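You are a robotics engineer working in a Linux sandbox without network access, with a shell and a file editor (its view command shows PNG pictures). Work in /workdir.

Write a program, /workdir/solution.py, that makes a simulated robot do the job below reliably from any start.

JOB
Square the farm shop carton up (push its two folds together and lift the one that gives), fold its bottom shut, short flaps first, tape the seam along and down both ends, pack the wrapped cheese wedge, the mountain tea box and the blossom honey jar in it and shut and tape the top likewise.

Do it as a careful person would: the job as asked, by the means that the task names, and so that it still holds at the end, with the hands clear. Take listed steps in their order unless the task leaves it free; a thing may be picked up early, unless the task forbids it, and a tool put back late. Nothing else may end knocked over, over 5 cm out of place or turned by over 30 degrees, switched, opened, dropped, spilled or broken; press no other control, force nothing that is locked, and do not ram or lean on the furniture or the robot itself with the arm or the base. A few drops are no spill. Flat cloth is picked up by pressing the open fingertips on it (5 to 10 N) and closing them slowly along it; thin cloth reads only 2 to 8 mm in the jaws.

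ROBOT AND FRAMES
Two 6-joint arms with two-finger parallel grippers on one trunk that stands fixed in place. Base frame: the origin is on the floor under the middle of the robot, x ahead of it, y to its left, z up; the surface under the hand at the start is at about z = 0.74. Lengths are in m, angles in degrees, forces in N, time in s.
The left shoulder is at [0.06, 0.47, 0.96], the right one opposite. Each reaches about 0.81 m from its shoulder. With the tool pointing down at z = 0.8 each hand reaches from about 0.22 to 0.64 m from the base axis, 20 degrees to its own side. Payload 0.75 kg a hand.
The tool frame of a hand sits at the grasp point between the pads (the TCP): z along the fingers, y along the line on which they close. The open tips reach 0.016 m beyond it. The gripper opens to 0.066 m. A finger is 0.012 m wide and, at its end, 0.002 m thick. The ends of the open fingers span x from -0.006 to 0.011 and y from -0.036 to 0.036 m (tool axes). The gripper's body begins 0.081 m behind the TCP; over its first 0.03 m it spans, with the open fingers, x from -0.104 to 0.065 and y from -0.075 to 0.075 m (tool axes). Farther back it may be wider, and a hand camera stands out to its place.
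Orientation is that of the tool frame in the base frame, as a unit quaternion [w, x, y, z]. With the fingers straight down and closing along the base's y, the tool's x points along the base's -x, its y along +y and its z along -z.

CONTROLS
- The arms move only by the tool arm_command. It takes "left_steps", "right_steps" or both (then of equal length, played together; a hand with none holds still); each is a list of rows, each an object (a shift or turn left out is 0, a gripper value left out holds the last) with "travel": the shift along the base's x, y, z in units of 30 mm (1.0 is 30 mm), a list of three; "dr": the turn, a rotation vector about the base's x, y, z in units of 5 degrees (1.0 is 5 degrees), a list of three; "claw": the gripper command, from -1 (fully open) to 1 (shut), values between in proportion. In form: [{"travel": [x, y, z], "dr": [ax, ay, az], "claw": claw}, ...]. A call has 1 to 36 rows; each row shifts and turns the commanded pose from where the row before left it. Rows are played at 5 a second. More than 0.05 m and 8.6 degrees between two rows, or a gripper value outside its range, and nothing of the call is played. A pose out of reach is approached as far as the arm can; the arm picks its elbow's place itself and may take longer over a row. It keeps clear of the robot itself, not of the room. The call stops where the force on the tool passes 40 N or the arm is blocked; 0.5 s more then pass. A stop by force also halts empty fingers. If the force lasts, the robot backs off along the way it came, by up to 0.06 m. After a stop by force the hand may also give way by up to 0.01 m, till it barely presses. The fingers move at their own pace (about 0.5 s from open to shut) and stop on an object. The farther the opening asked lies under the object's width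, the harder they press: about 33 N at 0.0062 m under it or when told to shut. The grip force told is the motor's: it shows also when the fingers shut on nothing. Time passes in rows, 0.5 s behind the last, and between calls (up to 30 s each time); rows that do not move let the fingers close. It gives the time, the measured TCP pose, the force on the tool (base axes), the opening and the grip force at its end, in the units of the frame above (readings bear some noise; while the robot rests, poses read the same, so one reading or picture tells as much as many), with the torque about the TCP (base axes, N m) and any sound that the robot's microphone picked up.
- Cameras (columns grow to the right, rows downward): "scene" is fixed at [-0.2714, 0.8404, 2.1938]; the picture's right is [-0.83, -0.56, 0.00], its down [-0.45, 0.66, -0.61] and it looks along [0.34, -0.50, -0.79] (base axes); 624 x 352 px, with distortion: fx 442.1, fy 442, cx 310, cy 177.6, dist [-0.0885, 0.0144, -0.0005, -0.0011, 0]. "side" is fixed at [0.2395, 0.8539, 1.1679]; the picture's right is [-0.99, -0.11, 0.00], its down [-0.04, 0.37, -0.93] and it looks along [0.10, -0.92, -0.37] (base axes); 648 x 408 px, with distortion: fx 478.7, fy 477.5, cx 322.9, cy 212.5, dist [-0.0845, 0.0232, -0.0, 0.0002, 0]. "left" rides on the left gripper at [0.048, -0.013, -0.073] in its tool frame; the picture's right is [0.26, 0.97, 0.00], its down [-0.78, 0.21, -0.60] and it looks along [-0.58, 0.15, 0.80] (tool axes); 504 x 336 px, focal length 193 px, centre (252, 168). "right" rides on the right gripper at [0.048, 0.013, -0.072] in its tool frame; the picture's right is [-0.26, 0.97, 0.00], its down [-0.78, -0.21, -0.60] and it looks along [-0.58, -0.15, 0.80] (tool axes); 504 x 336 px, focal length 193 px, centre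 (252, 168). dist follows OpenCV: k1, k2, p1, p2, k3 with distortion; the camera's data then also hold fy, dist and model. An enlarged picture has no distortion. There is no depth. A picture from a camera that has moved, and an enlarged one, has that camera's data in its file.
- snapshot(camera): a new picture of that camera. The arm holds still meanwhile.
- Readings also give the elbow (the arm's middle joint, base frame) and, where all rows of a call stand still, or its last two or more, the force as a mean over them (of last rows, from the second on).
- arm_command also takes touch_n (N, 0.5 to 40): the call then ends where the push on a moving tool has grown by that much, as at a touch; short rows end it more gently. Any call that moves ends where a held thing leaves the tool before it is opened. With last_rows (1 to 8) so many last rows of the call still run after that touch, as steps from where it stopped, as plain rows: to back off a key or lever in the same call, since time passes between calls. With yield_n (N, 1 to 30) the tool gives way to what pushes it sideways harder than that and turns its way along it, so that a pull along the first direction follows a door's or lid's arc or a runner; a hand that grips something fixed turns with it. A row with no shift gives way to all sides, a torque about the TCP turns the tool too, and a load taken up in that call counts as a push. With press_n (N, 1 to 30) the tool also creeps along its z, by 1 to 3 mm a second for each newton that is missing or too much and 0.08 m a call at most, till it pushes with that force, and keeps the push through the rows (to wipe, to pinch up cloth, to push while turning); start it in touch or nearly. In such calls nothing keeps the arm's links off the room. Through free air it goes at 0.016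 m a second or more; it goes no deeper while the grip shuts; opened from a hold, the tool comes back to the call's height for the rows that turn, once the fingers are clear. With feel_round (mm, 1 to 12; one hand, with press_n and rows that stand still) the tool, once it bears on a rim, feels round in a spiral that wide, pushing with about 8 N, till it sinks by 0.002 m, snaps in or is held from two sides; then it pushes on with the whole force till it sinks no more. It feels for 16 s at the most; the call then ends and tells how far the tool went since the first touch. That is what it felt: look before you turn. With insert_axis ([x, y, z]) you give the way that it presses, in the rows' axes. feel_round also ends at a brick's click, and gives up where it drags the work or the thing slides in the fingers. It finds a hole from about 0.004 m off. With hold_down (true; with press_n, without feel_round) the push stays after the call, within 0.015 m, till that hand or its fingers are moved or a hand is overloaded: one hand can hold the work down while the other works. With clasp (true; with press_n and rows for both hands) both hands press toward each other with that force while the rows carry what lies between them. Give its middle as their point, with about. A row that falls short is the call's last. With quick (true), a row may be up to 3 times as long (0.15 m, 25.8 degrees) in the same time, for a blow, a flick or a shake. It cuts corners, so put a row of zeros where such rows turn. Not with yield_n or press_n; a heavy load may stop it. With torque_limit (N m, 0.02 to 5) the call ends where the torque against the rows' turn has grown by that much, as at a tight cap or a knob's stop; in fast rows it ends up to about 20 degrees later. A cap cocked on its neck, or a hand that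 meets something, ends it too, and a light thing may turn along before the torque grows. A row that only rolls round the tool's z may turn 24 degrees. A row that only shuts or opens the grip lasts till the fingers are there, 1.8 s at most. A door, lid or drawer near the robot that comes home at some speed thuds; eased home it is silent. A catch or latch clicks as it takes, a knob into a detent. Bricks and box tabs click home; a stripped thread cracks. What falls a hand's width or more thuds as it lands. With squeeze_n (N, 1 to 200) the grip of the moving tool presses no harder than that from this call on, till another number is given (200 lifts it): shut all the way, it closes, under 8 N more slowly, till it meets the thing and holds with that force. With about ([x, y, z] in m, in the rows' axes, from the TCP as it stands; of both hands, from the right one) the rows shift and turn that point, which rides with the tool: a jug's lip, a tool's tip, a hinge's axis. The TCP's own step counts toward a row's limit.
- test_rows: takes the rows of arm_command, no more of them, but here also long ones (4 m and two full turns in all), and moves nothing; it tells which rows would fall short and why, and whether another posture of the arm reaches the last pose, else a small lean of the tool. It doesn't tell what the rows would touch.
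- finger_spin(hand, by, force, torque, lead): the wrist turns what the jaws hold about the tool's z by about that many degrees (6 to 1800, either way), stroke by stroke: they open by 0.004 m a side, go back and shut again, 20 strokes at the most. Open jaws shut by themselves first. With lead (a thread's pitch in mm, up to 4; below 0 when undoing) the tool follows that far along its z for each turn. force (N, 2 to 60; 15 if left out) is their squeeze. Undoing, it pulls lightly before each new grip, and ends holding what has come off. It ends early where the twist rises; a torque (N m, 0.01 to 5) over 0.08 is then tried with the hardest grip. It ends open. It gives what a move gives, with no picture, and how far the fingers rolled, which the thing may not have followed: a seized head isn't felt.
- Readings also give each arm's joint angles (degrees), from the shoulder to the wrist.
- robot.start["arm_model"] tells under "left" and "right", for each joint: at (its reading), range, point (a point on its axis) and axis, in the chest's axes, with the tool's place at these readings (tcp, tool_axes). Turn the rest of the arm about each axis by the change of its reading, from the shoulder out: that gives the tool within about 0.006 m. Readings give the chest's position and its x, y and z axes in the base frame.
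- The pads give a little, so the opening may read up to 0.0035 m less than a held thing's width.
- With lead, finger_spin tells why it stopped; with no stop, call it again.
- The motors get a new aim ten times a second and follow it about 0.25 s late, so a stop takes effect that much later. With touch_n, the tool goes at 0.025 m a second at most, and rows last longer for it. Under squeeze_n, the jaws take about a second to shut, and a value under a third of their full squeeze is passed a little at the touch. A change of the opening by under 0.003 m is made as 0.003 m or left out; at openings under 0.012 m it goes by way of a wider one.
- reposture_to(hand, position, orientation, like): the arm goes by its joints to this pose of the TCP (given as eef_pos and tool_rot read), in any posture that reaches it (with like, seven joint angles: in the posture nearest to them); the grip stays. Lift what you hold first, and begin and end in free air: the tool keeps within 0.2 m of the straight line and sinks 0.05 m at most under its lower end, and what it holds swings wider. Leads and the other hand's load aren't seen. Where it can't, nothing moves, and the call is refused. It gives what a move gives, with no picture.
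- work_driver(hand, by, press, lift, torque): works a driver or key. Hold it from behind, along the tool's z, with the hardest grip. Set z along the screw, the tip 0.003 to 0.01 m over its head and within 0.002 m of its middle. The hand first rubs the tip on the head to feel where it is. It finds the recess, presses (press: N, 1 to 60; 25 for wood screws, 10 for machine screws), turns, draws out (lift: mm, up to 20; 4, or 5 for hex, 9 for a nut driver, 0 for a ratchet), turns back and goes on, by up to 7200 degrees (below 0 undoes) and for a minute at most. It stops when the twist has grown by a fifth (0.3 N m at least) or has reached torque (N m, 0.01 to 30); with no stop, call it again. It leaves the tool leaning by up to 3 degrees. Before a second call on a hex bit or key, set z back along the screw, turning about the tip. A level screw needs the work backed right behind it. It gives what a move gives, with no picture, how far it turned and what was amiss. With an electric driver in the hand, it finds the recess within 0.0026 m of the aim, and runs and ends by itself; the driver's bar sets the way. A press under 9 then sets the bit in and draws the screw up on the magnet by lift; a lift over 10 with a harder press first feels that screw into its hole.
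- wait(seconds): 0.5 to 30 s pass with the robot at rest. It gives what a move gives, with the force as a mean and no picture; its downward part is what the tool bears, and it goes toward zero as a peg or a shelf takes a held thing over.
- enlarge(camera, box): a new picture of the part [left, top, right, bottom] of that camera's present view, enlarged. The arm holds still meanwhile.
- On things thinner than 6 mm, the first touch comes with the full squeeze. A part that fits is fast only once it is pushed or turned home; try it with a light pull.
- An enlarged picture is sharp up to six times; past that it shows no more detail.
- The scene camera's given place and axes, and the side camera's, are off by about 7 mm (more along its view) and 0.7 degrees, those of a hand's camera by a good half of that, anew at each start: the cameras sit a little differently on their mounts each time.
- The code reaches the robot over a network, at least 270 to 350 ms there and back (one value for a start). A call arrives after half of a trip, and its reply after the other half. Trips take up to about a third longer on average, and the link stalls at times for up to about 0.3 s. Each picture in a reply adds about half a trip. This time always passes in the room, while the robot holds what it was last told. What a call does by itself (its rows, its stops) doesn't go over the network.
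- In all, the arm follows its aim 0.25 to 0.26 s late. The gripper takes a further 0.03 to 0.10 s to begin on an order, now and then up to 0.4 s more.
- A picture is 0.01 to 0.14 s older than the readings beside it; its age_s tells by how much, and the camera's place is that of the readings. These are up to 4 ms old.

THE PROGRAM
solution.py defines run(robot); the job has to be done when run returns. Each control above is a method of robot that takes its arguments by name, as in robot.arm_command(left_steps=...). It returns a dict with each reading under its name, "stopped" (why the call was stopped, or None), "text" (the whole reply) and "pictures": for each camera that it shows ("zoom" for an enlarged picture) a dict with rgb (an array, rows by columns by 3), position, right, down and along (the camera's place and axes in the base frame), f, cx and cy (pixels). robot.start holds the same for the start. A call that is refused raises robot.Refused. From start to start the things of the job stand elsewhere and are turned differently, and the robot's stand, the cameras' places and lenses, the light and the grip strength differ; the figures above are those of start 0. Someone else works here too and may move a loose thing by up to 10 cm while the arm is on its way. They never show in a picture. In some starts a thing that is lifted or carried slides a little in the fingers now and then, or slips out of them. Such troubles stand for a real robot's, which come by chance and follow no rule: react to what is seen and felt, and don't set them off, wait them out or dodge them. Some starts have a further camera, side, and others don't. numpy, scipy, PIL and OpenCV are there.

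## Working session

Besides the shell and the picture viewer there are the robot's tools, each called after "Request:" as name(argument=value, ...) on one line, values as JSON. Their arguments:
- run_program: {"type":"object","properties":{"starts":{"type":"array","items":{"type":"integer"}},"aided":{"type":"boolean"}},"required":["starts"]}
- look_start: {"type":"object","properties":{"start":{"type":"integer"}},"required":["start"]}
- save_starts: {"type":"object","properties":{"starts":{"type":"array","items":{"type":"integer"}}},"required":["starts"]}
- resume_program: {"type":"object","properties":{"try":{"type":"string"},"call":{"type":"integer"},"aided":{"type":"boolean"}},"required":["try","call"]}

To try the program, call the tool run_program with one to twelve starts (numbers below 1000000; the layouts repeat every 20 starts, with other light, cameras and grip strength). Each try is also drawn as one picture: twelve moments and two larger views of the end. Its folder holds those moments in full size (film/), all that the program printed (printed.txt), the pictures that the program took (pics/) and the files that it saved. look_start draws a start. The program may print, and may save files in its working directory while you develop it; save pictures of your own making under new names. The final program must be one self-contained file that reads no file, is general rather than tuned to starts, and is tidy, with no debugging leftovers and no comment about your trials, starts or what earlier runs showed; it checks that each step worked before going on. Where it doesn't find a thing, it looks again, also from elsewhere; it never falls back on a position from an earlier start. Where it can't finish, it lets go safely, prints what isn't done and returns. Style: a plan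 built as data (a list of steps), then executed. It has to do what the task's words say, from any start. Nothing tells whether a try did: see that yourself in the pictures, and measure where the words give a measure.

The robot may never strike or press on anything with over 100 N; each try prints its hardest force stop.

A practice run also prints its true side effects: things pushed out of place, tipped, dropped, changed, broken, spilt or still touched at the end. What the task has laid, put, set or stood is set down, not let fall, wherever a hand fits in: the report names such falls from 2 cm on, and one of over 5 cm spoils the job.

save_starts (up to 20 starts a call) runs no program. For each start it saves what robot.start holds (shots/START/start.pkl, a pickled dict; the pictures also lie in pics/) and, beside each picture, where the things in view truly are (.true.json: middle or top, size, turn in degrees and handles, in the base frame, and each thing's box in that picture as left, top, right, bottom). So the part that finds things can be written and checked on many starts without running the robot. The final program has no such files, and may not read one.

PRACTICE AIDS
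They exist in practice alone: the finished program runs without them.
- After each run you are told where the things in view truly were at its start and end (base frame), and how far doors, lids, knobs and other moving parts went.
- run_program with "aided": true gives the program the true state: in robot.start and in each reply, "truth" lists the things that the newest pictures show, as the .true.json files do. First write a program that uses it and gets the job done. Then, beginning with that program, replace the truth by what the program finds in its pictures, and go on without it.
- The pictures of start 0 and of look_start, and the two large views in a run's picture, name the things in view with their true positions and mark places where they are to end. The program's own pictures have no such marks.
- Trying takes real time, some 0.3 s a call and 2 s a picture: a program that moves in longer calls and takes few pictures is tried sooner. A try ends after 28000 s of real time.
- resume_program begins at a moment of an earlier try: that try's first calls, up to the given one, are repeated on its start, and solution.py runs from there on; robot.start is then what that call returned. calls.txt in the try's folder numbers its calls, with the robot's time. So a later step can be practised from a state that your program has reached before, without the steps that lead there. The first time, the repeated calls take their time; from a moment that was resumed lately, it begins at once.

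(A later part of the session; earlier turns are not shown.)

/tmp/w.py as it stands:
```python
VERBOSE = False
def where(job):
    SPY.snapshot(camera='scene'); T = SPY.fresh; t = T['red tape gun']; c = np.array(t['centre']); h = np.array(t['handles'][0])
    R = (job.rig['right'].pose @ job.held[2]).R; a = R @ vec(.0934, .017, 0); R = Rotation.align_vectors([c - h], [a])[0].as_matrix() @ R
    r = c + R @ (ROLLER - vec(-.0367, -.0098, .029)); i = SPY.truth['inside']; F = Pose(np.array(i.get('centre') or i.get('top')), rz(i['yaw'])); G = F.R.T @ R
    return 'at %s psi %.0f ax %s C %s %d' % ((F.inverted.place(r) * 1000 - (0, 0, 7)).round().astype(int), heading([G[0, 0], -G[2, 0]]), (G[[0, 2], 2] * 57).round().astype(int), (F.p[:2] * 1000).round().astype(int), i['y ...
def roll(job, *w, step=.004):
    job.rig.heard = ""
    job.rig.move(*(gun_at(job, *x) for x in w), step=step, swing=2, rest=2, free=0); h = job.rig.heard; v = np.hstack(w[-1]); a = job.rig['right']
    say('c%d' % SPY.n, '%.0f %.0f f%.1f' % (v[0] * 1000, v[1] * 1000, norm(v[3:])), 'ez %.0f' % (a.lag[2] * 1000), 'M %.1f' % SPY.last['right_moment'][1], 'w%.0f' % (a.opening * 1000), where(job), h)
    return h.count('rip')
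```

```bash
cd /workdir; cat src/d2_goods.py src/d3_carton.py
```

```text
# ---------------------------------------------------------------------------------------------
# Steps: picking things up and making room
# ---------------------------------------------------------------------------------------------

SHELF = [(0.575, 0.255), (0.255, 0.2), (0.575, 0.16), (0.565, 0.08)]    # where the goods wait
RELAYS = block((0.4, 0.47, 0.33), (0.05, -0.03, 0.12), [0])[:, :2]      # both hands reach these
ROOM_NEEDED = [(0.22, 0.505, -0.5, 0.135), (0.3, 0.505, 0.135, 0.5)]    # x and y ranges, for the hands
PACKING_LEAN = 15
LEANS = (PACKING_LEAN, 0, 25, -15, 35, 45)
CARRYING = 0.85                                                         # goods pass over each other


def grips(thing, leans):
    """The poses in which a hand can hold a thing, in the thing's frame."""
    return [Pose(thing.grip, leaning(yaw, lean, yaw), WIDE) for lean in leans for yaw in thing.grip_turns]


def hover(pose):
    return pose.back(0.1) + Z * 0.025


def is_clear(job, thing, points, margin):
    """Whether points keep off the robot's platform and off all things but one."""
    low, high = PLATFORM.min(0), PLATFORM.max(0)
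    return not (((low < points) & (points < high)).all(1).any()
                or any(other.touches(place, points, margin)
                       for other, place in job.places.items() if other is not thing))


def can_hold(job, side, thing, place, grip):
    pose = table_frame(place) @ grip
    points = np.r_[pose.place(HAND_POINTS), pose.back(0.025).place(HAND_POINTS)]
    return (reachable(side, pose, hover(pose)) and lowest(pose) > TABLE + 0.002
            and is_clear(job, thing, points, 0.006))


def packing_grip(job, thing, place):
    options = [grip for grip in grips(thing, [PACKING_LEAN]) if can_hold(job, "left", thing, place, grip)]
    return min(options, key=lambda grip: abs(inverse("left", table_frame(place) @ grip)[5]), default=None)


def out_of_the_way(thing, place, slack=0.0):
    x, y, _ = thing.footprint(place).T
    return not any(((x0 + slack < x) & (x < x1 - slack) & (y0 < y) & (y < y1 - slack)).any()
                   for x0, x1, y0, y1 in ROOM_NEEDED)


def way_to_move(job, side, thing, place):
    """A grip on a thing, and a free place to take it to: on the shelf with the left hand, or to
    where the left hand reaches with the right one. None if there is none."""
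    held = [grip for grip in grips(thing, LEANS) if can_hold(job, side, thing, place, grip)]
    for spot, grip, yaw in itertools.product(SHELF if side == "left" else RELAYS, held, range(0, 360, 30)):
        goal = np.r_[spot, yaw]
        if ((side == "right" or out_of_the_way(thing, goal)) and is_clear(job, thing, thing.footprint(goal), 0.028)
                and can_hold(job, side, thing, goal, grip) and packing_grip(job, thing, goal)):
            return grip, goal
    return None


def pick_up(job, side, thing, grip, squeeze, above):
    """Closes a hand on a thing, looking twice on the way. Returns False, with the thing's place
    renewed, if it was not where it was thought to be or is not between the fingers."""
    rig, arm = job.rig, job.rig[side]
    rig.travel({side: hover(table_frame(job.places[thing]) @ grip)}, above=above)
    for distance in (0.06, 0.03):
        known, seen = table_frame(job.places[thing]), search([rig.look(side)], thing, job.places[thing])
        if seen is None:
            find(job, thing)
            return False
        job.places[thing] = seen
        pose = table_frame(seen) @ grip
        if norm(pose.p - (known @ grip).p) > 0.025 or abs(turn_of(pose.R @ (known @ grip).R.T)[2]) > 15:
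            return False
        rig.move({side: pose.back(distance)}, rest=2)
    if rig.move({side: pose}, step=0.01, rest=2, free=0, must=False) and norm(arm.lag) < 0.009:
        if abs(rig.grip(side, 0, squeeze) - thing.grip_width) < 0.009:
            job.held = Held(side, thing, grip.inverted, job.places.pop(thing))
            return True
        rig.grip(side, WIDE)
    rig.move({side: hover(pose)})
    find(job, thing)
    return False


def let_go(job):
    job.rig.grip(job.held.side, WIDE)
    job.rig[job.held.side].load, job.held = (0.0, TIP), None


def measure_held(job):
    """Renews a held thing's pose in the hand from that hand's own view, as it may have slid."""
    held = job.held
    view, parts = job.rig.look(held.side), held.thing.parts
    if held.thing is GUN:
        view.known[:], parts = True, [("red", HANDLE)]      # its handle lies in front of the fingers

    def pose(droop, x, y, z):
        return Pose(vec(x, y, z), ry(-droop)) @ held.pose

    def shape(values):
        return [(colour, (view.tool @ pose(*values)).place(corners)) for colour, corners in parts]

    fit = max((fit_outline([view], shape, (droop, 0, 0, 0), (5, 0.01, 0.0015, 0.005), (30, 15, 7, 3))
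               for droop in (0, -8, 8)), key=lambda fit: fit.matched.sum())
    if fit.support < 0.3:
        raise Failed(f"the {held.thing.name} is not in the hand as it should be")
    held.pose = pose(*fit.values * (1, 1, 0, 1))


def lift_good(job, side, thing, grip, above):
    if not pick_up(job, side, thing, grip, 15, above):
        return False
    arm = job.rig[side]
    pose, arm.load = arm.aim.but(opening=None), (0.15, np.zeros(3))
    job.rig.move({side: pose + Z * 0.025}, {side: hover(pose)}, step=0.02, free=0)
    return True


def set_down(job, goal, above):
    """Sets the held one of the goods on the table, and looks where it has come to stand."""
    rig, held = job.rig, job.held
    side, thing = held.side, held.thing
    rig.travel({side: hover(table_frame(goal) @ held.pose.inverted)}, above=above)
    measure_held(job)
    pose = table_frame(goal) @ held.pose.inverted
    rig.move({side: pose + Z * 0.025}, rest=1)
    rig.move({side: pose}, step=0.007, rest=2, free=0)
    let_go(job)
    rig.move({side: pose.back(0.04)}, {side: hover(pose)}, rest=1)
    seen = search([rig.look(side)], thing, goal)
    if seen is None:
        find(job, thing)
    else:
        job.places[thing] = seen


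def move_good(job, side, thing, grip, goal):
    if lift_good(job, side, thing, grip, CARRYING):
        set_down(job, goal, CARRYING)


def slide_box(job, thing):
    """Draws a box that no hand can grip to where one can, with the fingertips on its top."""
    rig, place = job.rig, job.places[thing]
    top = vec(place[0], place[1], TABLE + thing.room[2])
    for tilt, side in itertools.product((25, 35, 45, 55), SIDES):
        toward = heading(top - SHOULDER[side])
        touch = tips_at(top, leaning(toward, tilt, toward), vec(0.008, 0, 0.016), opening=0.015)
        if not reachable(side, touch, touch + Z * 0.04):
            continue
        for length, way in itertools.product((0.05, 0.08, 0.11), range(90, 271, 30)):
            shift = length * vec(cos(way), sin(way), 0)
            if (all(is_clear(job, thing, thing.footprint(place + shift * k / 4), 0.005) for k in range(1, 5))
                    and reachable(side, touch + shift)
                    and all(any(way_to_move(job, hand, thing, place + shift * k) for hand in SIDES) for k in (0.8, 1))):
                rig.travel({side: touch + Z * 0.04}, above=CARRYING)
                pressed = (touch + Z * -0.003).but(push=Z * -5)
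                rig.move({side: touch + Z * 0.008}, {side: pressed}, {side: pressed + shift},
                         {side: touch + shift + Z * 0.05}, step=0.008, free=0)
                rig.travel({side: PARK[side]}, above=CARRYING)
                find(job, thing)
                return True
    return False


def make_room(job):
    """Sets the goods aside, where they are out of the way and the left hand can fetch them."""
    find(job, *GOODS)
    for _ in range(12):
        waiting = [thing for thing in GOODS if not (out_of_the_way(thing, job.places[thing], 0.012)
                                                    and packing_grip(job, thing, job.places[thing]))]
        if not waiting:
            return
        ways = ((side, thing, way_to_move(job, side, thing, job.places[thing]))
                for side in SIDES for thing in waiting)
        side, thing, way = next((entry for entry in ways if entry[2]), (None, None, None))
        if not way:
            job.rig.travel(PARK, above=CARRYING)
            if not any(slide_box(job, thing) for thing in waiting if thing is not JAR):
                raise Failed("no hand can get at the " + waiting[0].name)
        elif side == "right":
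            job.rig.travel({"left": PARK["left"]}, above=CARRYING)
            move_good(job, side, thing, *way)
            job.rig.travel({side: PARK[side]}, above=CARRYING)
        else:
            move_good(job, side, thing, *way)
    raise Failed("the goods could not be set aside")


# ---------------------------------------------------------------------------------------------
# Steps: squaring the carton and turning it
# ---------------------------------------------------------------------------------------------

SQUARING_PLACE = vec(0.378, -0.08, 0)
FOLD = (LENGTH + WIDTH) / 2             # from the flat carton's middle to its folds
END, FLANK = 0.113, 0.078               # from the squared carton's middle to its walls' outer faces
WORK_PLACE, WORK_YAW = vec(0.36, -0.015, 0), -18


def measure_lying(job, *guesses):
    return fit_carton(watch(job.rig), lying_carton, guesses, (0.03, 0.03, 10, 15))


def centre_carton(job):
    """Slides the flat carton between the arms with the fingertips on its top."""
    rig = job.rig

    def pins(place, lift, press=0):
        return {side: table_frame(place) @ tips_at((0.02, along, 0.011 + lift),
                                                   rz(-place[2]) @ leaning(-55 * SIDES[side], 18, -20 * SIDES[side]),
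                                                   opening=0) for side, along in holds.items()}

    for _ in range(5):
        place = job.places[FLAT_CARTON]
        if norm((place - SQUARING_PLACE)[:2]) < 0.012 and abs(place[2]) < 4:
            return
        holds = {"left": 0.12, "right": -0.1}
        if not reachable("left", pins(place, 0)["left"], pins(place, 0.05)["left"]):
            holds = {"right": 0.12}
        rig.travel({**PARK, **pins(place, 0.05)}, above=CARRYING)
        rig.move(pins(place, 0.012), rest=2)
        path = [place + (SQUARING_PLACE - place) * (min(2 * share, 1), share, share) for share in np.linspace(0, 1, 7)]
        rig.move(*({side: pose.but(push=Z * -5) for side, pose in pins(stop, -0.004).items()} for stop in path),
                 step=0.008, rest=2, free=0)
        rig.move(pins(SQUARING_PLACE, 0.05), step=0.015, free=0)
        job.places[FLAT_CARTON] = measure_lying(job, np.r_[SQUARING_PLACE, FLAT])[:3]
    raise Failed("the flat carton could not be brought between the arms")


def square_carton(job):
    """Pushes the folds together and lifts the right one, which gives. The walls are bent well past
    square, since they spring back."""
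    rig = job.rig
    x, y, yaw, corner = *job.places[FLAT_CARTON], FLAT

    def stop(out, height, lean=24):
        return frame @ tips_at((0, LENGTH + out, height), leaning(-90, lean, 90), vec(0.008, 0, 0.016), opening=WIDE)

    def lifter(y, height):
        return frame @ tips_at((0, y, height), leaning(90, 12, 0), vec(0.0025, -WIDE / 2, 0.016), opening=WIDE)

    def arc(angle, out=0.0):
        lead = np.interp(angle, (10, 30, 60, 90, 130), (0.028, 0.008, 0.004, -0.003, -0.012))
        drop = np.interp(angle, (10, 45), (0, 0.012))
        return lifter(lead - (WIDTH + out) * cos(angle), 0.003 - drop + (WIDTH + out) * sin(angle))

    def both(angle):
        return {"left": stop(0.006, np.interp(angle, (20, 60), (0.0005, 0.007)), np.interp(angle, (20, 80), (24, 38))),
                "right": arc(angle)}

    for attempt in range(4):
        frame = table_frame((x, y, yaw)) @ Pose(Y * (WIDTH * cos(corner) - LENGTH) / 2, np.eye(3))
        if corner < 15:
            rig.travel({"left": stop(0.006, 0.06), "right": lifter(-WIDTH - 0.015, 0.06)}, above=CARRYING)
            rig.move({"left": stop(0.006, 0.02), "right": lifter(-WIDTH - 0.01, 0.02)}, rest=2)
            rig.move({"left": stop(0.006, 0.01), "right": lifter(-WIDTH - 0.01, 0.008)}, step=0.005, rest=2)
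            rig.move({"left": stop(0.006, 0.0005)}, step=0.005, free=0)
            push = 0.04 + 0.005 * attempt
            rig.move({"right": lifter(push - WIDTH, 0.008)}, step=0.006, rest=1, free=0)
            rig.move({"right": lifter(push - WIDTH, 0.03)}, step=0.005, rest=1, free=0)
            corner = 10
        else:
            rig.travel({"left": stop(0.05, 0.1), "right": arc(corner, 0.04) + frame.R @ Y * -0.02}, above=0.95)
            rig.move({"left": stop(0.015, 0.008), "right": arc(corner) + frame.R @ Y * -0.02}, step=0.015, rest=2)
            frame = table_frame(SQUARING_PLACE + Y * (WIDTH - LENGTH) / 2)
            rig.move({"left": stop(0.006, 0.008), "right": arc(corner) + Y * -0.01}, step=0.008, free=0)
        rig.move(*(both(angle) for angle in np.r_[corner + 10:100:10, 104]), step=0.01, free=0)
        rig.move({"left": stop(0.02, 0.015, 38), "right": arc(106).but(push=Z * -3)}, {"left": stop(0.14, 0.08)}, free=0)
        bent = arc(130) + frame.R @ vec(0, 0.008, -0.011)
        rig.move(*({"right": arc(angle).but(push=Z * -3)} for angle in (110, 120, 130)), {"right": bent.but(push=Z * -3)},
                 step=0.008, rest=8, free=0)
        rig.move(*({"right": bent + frame.R @ way} for way in vec((0, -0.04, 0.03), (0, -0.08, 0.06), (0, -0.1, 0.1))),
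                 step=0.008, free=0)
        x, y, yaw, corner = measure_lying(job, *(
            np.r_[frame.place(Y * (LENGTH - WIDTH * cos(angle)) / 2)[:2], yaw, angle] for angle in (FLAT, 60, 90)))
        if corner > 80:
            del job.places[FLAT_CARTON]
            job.carton = Pose(lying_frame(x, y, yaw, corner).p, rz(yaw + 90))
            return
    raise Failed("the carton would not open out")


def clasp(middle, yaw, half, roll, tilt=0, offset=(0, 0, 0), twist=0):
    """Both hands' poses with their open fingertips on two opposite walls, half apart from the
    middle and rolled about the line between them. twist rolls the right hand further."""
    frame = Pose(middle, rz(yaw) @ ry(-roll))
    spot = TIP - X * 0.0055 * np.clip(tilt / 6, -1, 1)
    return {side: frame @ tips_at(offset + s * half * Y, ry(twist * (s < 0)) @ np.array([Z, -s * X, -s * Y]).T @ ry(tilt),
                                  spot, opening=WIDE) for side, s in SIDES.items()}


def stand_bottom_up(job):
    """Clasps the lying carton by its short walls and stands it on its top flaps."""
    rig, middle, yaw = job.rig, job.carton.p, heading(job.carton.R[:, 0]) - 90
    goal, tight = vec(0.39, -0.05, BOTTOM_UP), END - 0.009

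    def hands(middle, yaw, half, roll):
        return clasp(middle, yaw, half, roll, offset=(0.016, 0, 0.02))

    rig.travel(hands(middle + Z * 0.07, yaw, END + 0.06, 90), above=0.88)
    rig.move(hands(middle, yaw, END + 0.05, 90), hands(middle, yaw, END + 0.012, 90), rest=2)
    rig.move(hands(middle, yaw, END + 0.005, 90), step=0.005, rest=1)
    rig.move(hands(middle, yaw, tight, 90), step=0.004, rest=2, free=0)
    rig.move(hands(middle + Z * 0.03, yaw, tight, 90),
             *(hands(goal + Z * 0.0435, 0, tight, roll) for roll in range(90, -1, -10)), step=0.015, swing=6, free=0)
    rig.move(hands(goal, 0, tight, 0), hands(goal, 0, END + 0.01, 0), step=0.005, rest=1, free=0)
    rig.move(hands(goal + Z * 0.03, 0, END + 0.07, 0), step=0.015)
    job.carton = Pose(goal, rz(90))
    if abs(measure_carton(job, (0, 0, 0, 0)) - 90) > 12:
        raise Failed("the carton does not stand square")


def turn_to_work_place(job):
    """Pinches the near long flap and turns the carton till its seam points away from the robot."""
    rig = job.rig
    pinch = Pose(vec(0, FLANK - BOARD / 2, LONG_HINGE + 0.02), rz(180) @ DOWN, 0.04)
    start, goal = np.r_[job.carton.p[:2], heading(job.carton.R[:, 0])], WORK_PLACE + Z * (WORK_YAW + 180)
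    path = [table_frame(start + (goal - start) * share) @ (pinch + Z * (BOTTOM_UP - TABLE))
            for share in np.linspace(0, 1, 9)]
    rig.travel({"right": path[0] + Z * 0.09}, above=ALOFT)
    rig.move({"right": path[0]}, step=0.02, rest=2)
    if rig.grip("right", 0, 15) > 0.008:
        raise Failed("the carton's flap is not between the fingers")
    rig.move(*({"right": pose.but(opening=None)} for pose in path[1:]), swing=5, rest=2, free=0)
    rig.grip("right", 0.03)
    rig.move({"right": raised("right", path[-1].but(opening=None), ALOFT)}, step=0.02)
    job.carton = Pose(WORK_PLACE + Z * BOTTOM_UP, rz(WORK_YAW))
    measure_carton(job, (0, 95, 0, 95))


def turn_upright(job):
    """Clasps the carton by its long walls and turns it over onto its taped bottom."""
    rig, middle, yaw = job.rig, job.carton.p, heading(job.carton.R[:, 0])
    air, goal, tight = vec(0.37, -0.05, 0.93), WORK_PLACE + Z * (UPRIGHT + 0.002), FLANK - 0.009

    def hands(*how):
        return clasp(*how, twist=15)

    rig.travel(hands(middle + Z * 0.06, yaw, FLANK + 0.05, 0, -20), above=0.9)
    rig.move(hands(middle, yaw, FLANK + 0.03, 0, -15), hands(middle, yaw, FLANK + 0.01, 0, -15), rest=2)
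    rig.move(hands(middle, yaw, FLANK + 0.004, 0, -15), step=0.005, rest=1)
    rig.move(hands(middle, yaw, tight, 0, -15), step=0.004, rest=2, free=0)
    rig.move(hands(middle + Z * 0.03, yaw, tight, 0, -10), *(hands(air, 0, tight, roll, 0) for roll in range(0, 181, 10)),
             hands(goal + Z * 0.06, WORK_YAW, tight, 180, 15), hands(goal + Z * 0.02, WORK_YAW, tight, 180, 15),
             step=0.015, swing=5, free=0)
    rig.move(hands(goal, WORK_YAW, tight, 180, 15), hands(goal, WORK_YAW, FLANK + 0.012, 180, 15), step=0.005, free=0)
    rig.move(hands(goal + Z * 0.03, WORK_YAW, 0.12, 180, 20), hands(goal + Z * 0.16, WORK_YAW, 0.13, 160, 10), step=0.02)
    job.carton = Pose(WORK_PLACE + Z * UPRIGHT, rz(WORK_YAW))
    measure_carton(job, (0, 0, 0, 0))
```

```bash
cd /workdir; cat src/d4_flaps.py src/e_plan.py src/z_dev.py; cat build.py; cat x/w.py
```

```text
# ---------------------------------------------------------------------------------------------
# Steps: the flaps, and packing
# ---------------------------------------------------------------------------------------------

# The fingertips' way over a short flap: inward from its wall, up from its hinge, and their lean.
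# The flaps spring back by over a third, so they are pushed far down into the carton.
BOTTOM_TUCK = [(-0.04, 0.08, 30), (-0.012, 0.06, 30), (0.012, 0.058, 30), (0.03, 0.052, 30), (0.05, 0.025, 25),
               (0.052, 0.003, 20), (0.043, -0.024, 15), (0.03, -0.038, 8), (0.02, -0.04, 0), (0.014, -0.04, -6)]
TOP_TUCK = [(-0.025, 0.11, 30), (-0.018, 0.06, 28), (0.01, 0.058, 25), (0.03, 0.052, 22), (0.05, 0.025, 18),
            (0.052, 0.003, 14), (0.046, -0.018, 10), (0.04, -0.03, 8), (0.032, -0.036, 6), (0.028, -0.039, 6)]

# A long flap's angle, and for each hand the distance from the hinge, the lean across the seam,
# the place along the seam and the lean along it.
CLOSING = vec((-60, 0.06, 35, 0, 0, 0.06, 45, 0, 0),
              (25, 0.064, 35, 0, 0, 0.064, 35, 0, 0),
              (60, 0.058, 35, 0, 0, 0.055, 38, 0, 0),
              (75, 0.056, 33, -0.02, 10, 0.05, 40, 0.02, 0),
              (90, 0.055, 25, -0.045, 20, 0.05, 40, 0.045, 0))
STRADDLE = 0.04                 # the left hand's opening, with a fingertip on either long flap


def fold_short_flaps(job, way, ends, hand):
    """Folds both short flaps at once, so that their pushes cancel, and lets the creases set."""
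    def hands(inward, up, lean):
        return {side: job.carton @ tips_at((end * (END - inward), 0, SHORT_HINGE + up), hand(end, lean), opening=0)
                for side, end in ends.items()}

    rig = job.rig
    rig.travel(hands(*way[0]), above=job.carton.p[2] + LONG_HINGE + FLAP + 0.015)
    rig.move(hands(*way[1]), rest=2)
    rig.move(*(hands(*stop) for stop in way[2:]), step=0.006, rest=2, free=0)
    rig.wait(15)
    depth = max(rig[side].pose.place(TIP)[2] for side in SIDES) - job.carton.p[2] - SHORT_HINGE
    rig.move(*(hands(*stop) for stop in way[-2:4:-1]), hands(0.045, 0.04, way[4][2]), hands(0.02, 0.1, 28),
             step=0.012, free=0)
    if depth > -0.012:
        raise Failed("the short flaps would not go down")


def fold_bottom_short_flaps(job):
    fold_short_flaps(job, BOTTOM_TUCK, {"left": 1, "right": -1}, lambda end, lean: leaning(90 + 90 * end, lean, -90))
    measure_carton(job, (0, 95, 0, 95))


def fold_top_short_flaps(job):
    fold_short_flaps(job, TOP_TUCK, {"left": -1, "right": 1}, lambda end, lean: leaning(90 * end, lean, 90 - 90 * end))
    measure_carton(job, (job.flaps[0], 80, job.flaps[2], 80))


def by_long_flap(side, angle, radius, face=1):
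    """Where fingertips touch a long flap's outer face, or its inner one, in the carton's frame."""
    return vec(0, SIDES[side] * (FLANK - BOARD / 2 - radius * sin(angle) + face * 0.005 * cos(angle)),
               LONG_HINGE + radius * cos(angle) + face * 0.003 * sin(angle))


def closing(job, side, angle, aside=0.0):
    """The pose in which a hand has pushed its long flap to an angle, at least so far along the seam."""
    columns = CLOSING.T[1:5] if side == "left" else CLOSING.T[5:]
    radius, lean, along, slant = (np.interp(angle, CLOSING[:, 0], column) for column in columns)
    point = by_long_flap(side, angle, radius) - X * SIDES[side] * max(abs(along), aside)
    if side == "left":
        return job.carton @ tips_at(point, rx(-lean) @ leaning(0, slant, 180 + max(50 - angle, 0) * 0.3),
                                    TIP - Y * STRADDLE / 2, opening=STRADDLE)
    return job.carton @ tips_at(point, leaning(90, lean, 90), opening=0)


def take_over_flaps(job):
    """The left hand sets a fingertip on each long flap, which frees the right hand."""
    def straddle(lean, along, slant, press):
        return job.carton @ tips_at((along, STRADDLE / 2, LONG_HINGE), rx(-lean) @ leaning(0, slant, 180),
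                                    TIP - Y * STRADDLE / 2, push=Z * -press)

    rig, right = job.rig, closing(job, "right", 90, 0.06)
    rig.move({"left": straddle(12, -0.06, 25, 2), "right": right}, {"left": straddle(0, -0.07, 30, 8)},
             step=0.006, swing=4, rest=2, free=0)
    rig.move({"right": right + Z * 0.02}, {"right": right.back(0.09) + Z * 0.03}, step=0.02)
    if rig["left"].lag[2] > 0.014:
        raise Failed("the long flaps would not shut")
    measure_carton(job, (90, 90, 90, 90), ["right"])


def fold_bottom_long_flaps(job):
    rig = job.rig
    start = {side: closing(job, side, min(job.flaps[1 + s], 0) - 14) for side, s in SIDES.items()}
    rig.travel({side: pose.back(0.05) for side, pose in start.items()}, above=ALOFT)
    rig.move(start, step=0.015, rest=2)
    rig.move(*({side: closing(job, side, angle) for side in SIDES} for angle in (10, 25, 45, 60, 75, 90)),
             step=0.006, swing=4, rest=1, free=0)
    take_over_flaps(job)


def fold_top_long_flaps(job):
    """The goods keep the top's short flaps from taking a full set, so the left hand holds them
    down till the right long flap covers them; then it folds its own."""
    def holder(height, lean):
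        return job.carton @ tips_at((0, 0.035, LONG_HINGE + height), leaning(-90, lean, 90), opening=WIDE)

    def sweep(side, first, last, aside=0.0):
        angles = np.linspace(first, last, int(abs(last - first) / 15) + 2)
        rig.move(*({side: closing(job, side, angle, aside)} for angle in angles), step=0.006, swing=4, rest=1, free=0)

    rig = job.rig
    start = {side: job.flaps[1 + s] - 17 for side, s in SIDES.items()}
    rig.travel({"left": holder(0.09, 12), "right": closing(job, "right", start["right"]).back(0.06)}, above=0.93)
    rig.move({"left": holder(0.03, 8), "right": closing(job, "right", start["right"])}, step=0.015, rest=2)
    rig.move({"left": holder(-0.033, 8)}, step=0.006, rest=1, free=0)
    sweep("right", start["right"], 56)
    rig.move({"left": holder(0.02, 10)}, {"left": holder(0.1, 20) + job.carton.R @ Y * 0.03}, step=0.012, free=0)
    rig.travel({"left": closing(job, "left", start["left"], 0.04).back(0.06)}, above=0.93)
    sweep("right", 56, 90)
    rig.move({"left": closing(job, "left", start["left"], 0.04)}, step=0.015, rest=2)
    sweep("left", start["left"], 90, 0.04)
    take_over_flaps(job)


def spread_long_flaps(job):
    """Bends the top's long flaps outward, to let a hand into the carton."""
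    def hands(angle, radius):
        return {side: job.carton @ tips_at(by_long_flap(side, angle, radius, -1), leaning(-90 * s, 15, 90 * s),
                                           opening=WIDE) for side, s in SIDES.items()}

    rig = job.rig
    for _ in range(2):
        inside = max(job.flaps[0], job.flaps[2], 0)
        rig.travel(hands(inside + 5, 0.11), above=0.94)
        rig.move(hands(inside + 10, 0.1), hands(inside + 15, 0.06), rest=2)
        rig.move(*(hands(angle, 0.055) for angle in (-10, -30, -50, -65, -75)), step=0.006, rest=4, free=0)
        rig.move(*(hands(angle, 0.055) for angle in (-50, -30, -5)), hands(-5, 0.12), step=0.012, free=0)
        measure_carton(job, (-33, 0, -33, 0))
        if max(job.flaps[0], job.flaps[2]) < -15:
            return
    raise Failed("the top's long flaps would not stay spread")


def pack(job, thing, along, roll):
    """Sets one of the goods down across the carton. Near its ends the hand rolls to clear the flaps."""
    rig = job.rig
    if thing not in job.places:
        find(job, thing)
    for _ in range(5):
        grip = packing_grip(job, thing, job.places[thing])
        if grip is None:
            raise Failed(f"the {thing.name} is out of the left hand's reach")
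        if lift_good(job, "left", thing, grip, 0.95):
            break
    else:
        raise Failed(f"the {thing.name} could not be picked up")
    rig.move({"left": raised("left", rig["left"].aim, 0.96)})
    floor = vec(along, -0.003, BOARD * 2 - LONG_HINGE)
    across = rz(-90 - heading(-grip.R[:, 0]))
    lowered = Pose(floor + Z * thing.room[1] * abs(sin(roll)), ry(-roll) @ across)

    def hand(height):
        way = vec(-along * np.clip(height * 2.7, 0, 0.42), 0, height)
        return job.carton @ (lowered + way) @ in_hand.inverted

    in_hand = job.held.pose
    rig.travel({"left": hand(0.18)}, above=0.95)
    measure_held(job)
    in_hand = job.held.pose
    if norm(turn_of(in_hand.R @ grip.R)) > 15:
        raise Failed(f"the {thing.name} has turned in the fingers")
    rig.move({"left": hand(0.08)}, {"left": hand(0.02)}, step=0.012, rest=1)
    rig.move({"left": hand(0)}, step=0.005, rest=2, free=0)
    let_go(job)
    rig.move({"left": hand(0.015).back(0.02)}, {"left": hand(0.08)}, {"left": hand(0.18)}, step=0.015, free=0)
    view = rig.look("left")
    measure_carton(job)
    if overlap([view], thing.posed(job.carton @ Pose(floor, across))) < 0.1:
        raise Failed(f"the {thing.name} is not in the carton")


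# ---------------------------------------------------------------------------------------------
# The plan
# ---------------------------------------------------------------------------------------------

@dataclass
class Step:
    name: str
    action: callable
    back: int = 0               # after a failure, the work is taken up so many steps earlier


def shutting(end, fold_long_flaps):
    return [Step(f"fold the {end}'s long flaps", fold_long_flaps),
            Step("take the tape gun", take_gun, back=1),
            Step(f"tape the {end}'s far end", tape_far_end, back=2),
            Step(f"tape the {end}'s seam and near end", tape_near_end, back=3),
            Step("put the tape gun back", return_gun, back=-1),
            Step("check the tape gun's place", check_gun),
            Step(f"check the {end}'s tape", check_tape, back=6)]


PLAN = [
    Step("find the flat carton and calibrate the arms", calibrate_arms),
    Step("set the goods aside", make_room),
    Step("slide the flat carton between the arms", centre_carton),
    Step("square the carton up", square_carton),
    Step("stand it bottom up", stand_bottom_up),
    Step("fold the bottom's short flaps", fold_bottom_short_flaps),
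    Step("turn the seam toward the robot", turn_to_work_place),
    *shutting("bottom", fold_bottom_long_flaps),
    Step("turn the carton upright", turn_upright),
    Step("spread the top's long flaps", spread_long_flaps),
    Step("pack the cheese wedge", partial(pack, thing=CHEESE, along=0.062, roll=20)),
    Step("pack the tea box", partial(pack, thing=TEA, along=-0.062, roll=-20)),
    Step("pack the honey jar", partial(pack, thing=JAR, along=0, roll=0)),
    Step("fold the top's short flaps", fold_top_short_flaps),
    *shutting("top", fold_top_long_flaps)]
TRIES = 3                       # of any one step


def make_safe(job):
    """Lifts the hands clear, and puts back what one of them still holds."""
    rig, held = job.rig, job.held
    if held and rig[held.side].opening < held.thing.grip_width / 2:
        let_go(job)
    rig.move({side: raised(side, arm.aim.but(opening=None, push=np.zeros(3)) + Z * 0.1, 0.95)
              for side, arm in rig.arms.items()}, step=0.012, free=0)
    if job.held:
        rig.travel({side: PARK[side] for side in SIDES if side != held.side}, above=ALOFT)
        if held.thing is GUN:
            return_gun(job)
        else:
            set_down(job, held.taken_from, 0.95)
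    rig.travel(PARK, above=ALOFT)


def run(robot):
    job, number, failures = Job(robot), 0, [0] * len(PLAN)
    while number < len(PLAN):
        step = PLAN[number]
        try:
            step.action(job)
            number += 1
            continue
        except Failed as failure:
            print(f"Could not {step.name}: {failure}.")
        failures[number] += 1
        for _ in range(TRIES):
            try:
                make_safe(job)
                break
            except Failed as failure:
                print(f"Could not clear the hands: {failure}.")
        if job.held or failures[number] == TRIES:
            print("Not done: " + "; ".join(step.name for step in PLAN[number:]) + ".")
            return
        number -= step.back
    print("The carton is packed and taped.")
# ======== development hook ========
import pickle, time, traceback
np.set_printoptions(precision=3, suppress=True, linewidth=200)
LOG = open('log.txt', 'w')
def say(*a): print(*a, file=LOG, flush=True)
class Spy:
    def __init__(s, rb, n):
        s.rb = rb; s.n = n; s.start = rb.start; s.Refused = rb.Refused; s.truth = {}; s.fresh = {}; s.last = rb.start; s.note(rb.start)
    def note(s, r):
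        s.fresh = {t['name'].replace('farm shop carton ', ''): t for t in r.get('truth') or []}; s.truth.update(s.fresh)
    def __getattr__(s, k):
        def f(**kw):
            r = getattr(s.rb, k)(**kw); s.n += 1; s.last = r
            if k in ('snapshot', 'enlarge'): s.note(r)
            t = {a: b for a, b in r.items() if not a.startswith(('left_', 'right_', 'chest', 'pictures', 'text', 'truth', 'clock', 'stopped')) and 'joints allow' not in a}
            if 'heard' in r.get('text', '') and 'heard' not in t: t['heard*'] = r['text'].partition('heard')[2][:60]
            if r.get('stopped') or (t and k not in ('snapshot', 'enlarge')): say('   c%d TEXT' % s.n, r.get('stopped'), str(t)[:260])
            return r
        return f
SPY = None; VIEWS = []; TAG = ['']; VERBOSE = globals().get('VERBOSE', True)
_move = Rig.move
def _logged_move(self, *ways, **k):
    try: return _move(self, *ways, **k)
    finally:
        if VERBOSE:
            for side in {s for w in ways for s in w}:
                a = self[side]; say(' c%d' % SPY.n, side[0], a.pose.p, 'e', (a.lag * 1000).round(1), turn_of(a.pose.R @ a.aim.R.T).round(1), 'F', np.round(SPY.last.get(side + '_wrist_force', 0)).astype(int), *(('M', np.round(SPY.last.get(side + '_moment', 0), 1)) if a.load[0] > .2 else ()), 'w', a.opening, 'q', a.joints.round().astype(int))
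Rig.move = _logged_move
_look = Rig.look
def _logged_look(self, side):
    v = _look(self, side); pic = SPY.last['pictures'][side]; a = self[side]
    rec = dict(n=SPY.n, tag=TAG[0], side=side, pic={k: x for k, x in pic.items() if k != 'rgb'}, png=cv2.imencode('.png', pic['rgb'])[1].tobytes(), truth=SPY.fresh, camera=(a.camera.p, a.camera.R), errors=a.errors.copy(), joints=a.joints, opening=a.opening)
    with open('views.pkl', 'ab') as f: pickle.dump(rec, f)
    return v
Rig.look = _logged_look
import copy
THINGS = {t.name: t for t in (CHEESE, TEA, JAR, GUN, FLAT_CARTON)}
def freeze(o):
    if isinstance(o, Thing): return ('@T', o.name)
    if isinstance(o, Pose): return ('@P', o.p.tolist(), o.R.tolist(), o.opening, np.asarray(o.push).tolist())
    if isinstance(o, np.ndarray): return ('@A', o.tolist())
    if isinstance(o, np.generic): return o.item()
    if isinstance(o, (Job, Rig, Arm, Held)): return ('@O', type(o).__name__, freeze({k: v for k, v in o.__dict__.items() if k != 'robot'}))
    if isinstance(o, dict): return {freeze(k): freeze(v) for k, v in o.items()}
    if isinstance(o, (list, tuple)): return type(o)(freeze(v) for v in o)
    return o
def thaw(o):
    if isinstance(o, tuple) and o and isinstance(o[0], str) and o[0][:1] == '@':
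        if o[0] == '@T': return THINGS[o[1]]
        if o[0] == '@P': return Pose(np.array(o[1]), np.array(o[2]), o[3], np.array(o[4]))
        if o[0] == '@A': return np.array(o[1])
        x = object.__new__(globals()[o[1]]); x.__dict__.update(thaw(o[2])); return x
    if isinstance(o, dict): return {thaw(k): thaw(v) for k, v in o.items()}
    if isinstance(o, (list, tuple)): return type(o)(thaw(v) for v in o)
    return o
def true_carton(T, raw=False):
    if not any(k.endswith('wall') and 'now' in t for k, t in T.items()): return None
    th = [180 - t['now'] if k == 'back wall' else t['now'] for k, t in T.items() if k.endswith('wall') and 'now' in t][0]
    e = vec(-cos(th), sin(th), 0); m = vec(sin(th), cos(th), 0)
    W = {'front': -.075 * e - .0015 * Y, 'back': .075 * e + .0015 * Y, 'left': .11 * X + .0015 * m, 'right': -.11 * X - .0015 * m}; P = []; Q = []
    for k, t in T.items():
        w = k.split()
        if w[0] not in W: continue
        if w[1] == 'wall': P.append(W[w[0]]); Q.append(t['centre'])
        else: P.append(W[w[0]] + Z * (.051 if w[0] in ('front', 'back') else .047) * (1 if w[1] == 'top' else -1)); Q.append(t['pivot'])
    if len(P) < 3: return None
    P = np.array(P); Q = np.array(Q); R = Rotation.align_vectors(Q - Q.mean(0), P - P.mean(0))[0].as_matrix(); c = Q.mean(0) - R @ P.mean(0)
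    if raw: return c, R
    return '%s hd %.1f Zz %.2f th %.0f ' % (c, wrap(heading(R[:, 0]), 180), R[2, 2], th) + ' '.join('%s=%.0f' % (''.join(w[0] for w in n.split()), t['now']) for n, t in sorted(T.items()) if n.endswith('flap') and abs(t['now']) > 1.5)
def _wrap(name, after):
    f = globals()[name]
    def g(*a, **k):
        r = f(*a, **k); after(r, *a, **k); return r
    globals()[name] = g
def _watched(r, *a, **k):
    T = {}
    for v in r: T.update(v.truth)
    say('   TRUE c%d' % SPY.n, true_carton(T))
def _searched(r, views, thing, *a):
    t = [v for k, v in views[0].truth.items() if k.endswith(thing.name)]
    say('   search c%d' % SPY.n, thing.name, r, 'true', t and (t[0]['centre'], t[0]['yaw'], t[0].get('tilt')))
def _held(r, job):
    h = job.held; g = h.pose; a = job.rig[h.side]; fit = max(FITS[-3:], key=lambda f: f.matched.sum()); t = [v for k, v in SPY.fresh.items() if k.endswith(h.thing.name)]; G = a.pose @ g
    mid = vec(-.0367, -.0098, .029) if h.thing is GUN else Z * h.thing.room[2] / 2
    say('   HELD c%d' % SPY.n, h.thing.name, (fit.values * (1, 1000, 1000, 1000)).round(), 'sup %.2f' % fit.support, 'err mm', t and ((G.place(mid) - t[0]['centre']) * 1000).round())
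FITS = []
_wrap('watch', _watched); _wrap('search', _searched); _wrap('measure_held', _held)
_wrap('overlap', lambda r, *a: say('   overlap %.2f' % r) if __import__('sys')._getframe(2).f_code.co_name == 'pack' else 0)
_wrap('bare_spots', lambda r, job, side, spots, n: say('   bare', n, r))
_wrap('fit_outline', lambda r, *a, **k: FITS.append(r))
_wrap('fit_carton', lambda r, *a: say('   carton', r, 'support', [round(float(f.support), 2) for f in FITS if f.values is r]))
_wrap('calibrate', lambda r, rig, *a: say('   cal', r.values[:3], 'support %.2f' % r.support, (r.matched / (r.in_sight + 10)).round(1), '\n    ', rig['left'].errors[:6].round(1), rig['right'].errors[:6].round(1)))
_wrap('roll', lambda r, job, *w, **k: say('   roll', [np.round(np.hstack(x), 3).tolist() for x in w[-1:]], job.rig.heard))
_look2 = Rig.look
def _look3(self, side):
    v = _look2(self, side); v.truth = SPY.fresh; return v
Rig.look = _look3
class Stop(BaseException): pass
_run = run; _Job = Job; _print = print
def run(robot):
    global SPY
    first, last = 0, globals().get('LAST', 99); hist = {}
    if 'RESUME' in globals():
        first, n, state = RESUME; SPY = Spy(robot, n); job = thaw(state); job.rig.robot = SPY; job.__dict__.setdefault('nudge', np.zeros(3))
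    else: SPY = Spy(robot, 0); job = Job(SPY)
    skip = [first]
    def logged(k, step, action):
        def f(job):
            if k < skip[0]: return
            skip[0] = 0
            if k not in hist: hist[k] = (SPY.n, freeze(job)); pickle.dump(hist, open('state.pkl', 'wb'))
            if k > last: raise Stop
            say('== %d %s (call %d)' % (k, step.name, SPY.n)); TAG[0] = k
            try: action(job)
            except Failed as e:
                say('   FAILED c%d' % SPY.n, e, [f.name + ':%d' % f.lineno for f in traceback.extract_tb(e.__traceback__)][1:4])
                if globals().get('HALT'): raise Stop
                raise
        return f
    for k, step in enumerate(PLAN): step.action = logged(k, step, step.action)
    try:
        _Job.__init__ = lambda self, r: self.__dict__.update(job.__dict__)
        _run(SPY)
    except Stop: pass
    except Exception as e: say(traceback.format_exc()); print('CRASH', repr(e))
    print('calls', SPY.n)
CAMS = {}
def zoom(point, half, tag, cam='scene'):
    if cam not in CAMS: CAMS[cam] = SPY.snapshot(camera=cam)['pictures'][cam]
    p = CAMS[cam]; d = np.asarray(point) - p['position']; z = d @ p['along']; u = p['cx'] + p['f'] * (d @ p['right']) / z; v = p['cy'] + p['f'] * (d @ p['down']) / z; r = p['f'] * half / z
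    h, w = p['rgb'].shape[:2]
    im = SPY.enlarge(camera=cam, box=[int(max(u - r * 1.3, 0)), int(max(v - r, 0)), int(min(u + r * 1.3, w)), int(min(v + r, h))])['pictures']['zoom']['rgb']
    cv2.imwrite('z%03d_%s.png' % (SPY.n, tag), im[:, :, ::-1])
"""python3 build.py [final] [extra files...] [@RUN:STEP]"""
import sys,glob,pickle
args=sys.argv[1:]
src=''.join(open(f).read() for f in sorted(glob.glob('src/[a-e]*_*.py'))).rstrip()+'\n'
if 'final' not in args:
    for a in args:
        if a[0]=='@':
            r,k=a[1:].split(':'); d=glob.glob(f'runs/{r}*')[0]; h=pickle.load(open(d+'/state.pkl','rb')); k=int(k)
            src+='RESUME=%r\n'%((k,)+h[k],); print('resume',d.split('/')[1],'call',h[k][0])
        elif '=' in a: src+=a+'\n'
    src+=open('src/z_dev.py').read()
    for a in args:
        if a.endswith('.py'): src+='\n'+open(a).read()
open('solution.py','w').write(src)
VERBOSE = globals().get('V', False)
def where(job):
    SPY.snapshot(camera='scene'); T = SPY.fresh; t = T['red tape gun']; c = np.array(t['centre']); h = np.array(t['handles'][0])
    R = (job.rig['right'].pose @ job.held.pose).R; a = R @ vec(.0934, .017, 0); R = Rotation.align_vectors([c - h], [a])[0].as_matrix() @ R
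    u = (c - h) / norm(c - h); R = min((turn(u * k) @ R for k in range(-25, 26)), key=lambda Q: abs(np.degrees(np.arccos(Q[2, 2])) - t['tilt']) + .1 * norm(turn_of(Q @ R.T)))
    r = c + R @ (ROLLER - vec(-.0367, -.0098, .029)); k = true_carton(T, True)
    if k is None: return '?'
    F = Pose(k[0], rz(wrap(heading(k[1][:, 0]), 180))); G = F.R.T @ R
    return 'at %s psi %.0f ax %s dC %s' % ((F.inverted.place(r) * 1000 - (0, 0, 52.5)).round().astype(int), heading([G[0, 0], -G[2, 0]]), (G[[0, 2], 2] * 57).round().astype(int), ((F.p - job.carton.p) @ F.R * 1000)[:2].round().astype(int))
def roll(job, *w, step=.004):
    job.rig.heard = ""
    job.rig.move(*(gun_at(job, *x) for x in w), step=step, swing=2, rest=2, free=0); h = job.rig.heard; v = np.hstack(w[-1]); a = job.rig['right']
    if len(v) > 3 or job.rig.heard: say('c%d' % SPY.n, '%.0f %.0f %.0f f%.1f' % (v[0] * 1000, job.nudge[1] * 1000, v[1] * 1000, norm(v[3:])), 'e', (a.lag @ job.carton.R * 1000).round().astype(int), 'M %.1f' % SPY.last['right_moment'][1], 'w%.0f' % (a.opening * 1000), where(job) if globals().get('WHERE', 1) else '', h)
    return h.count('rip')
```

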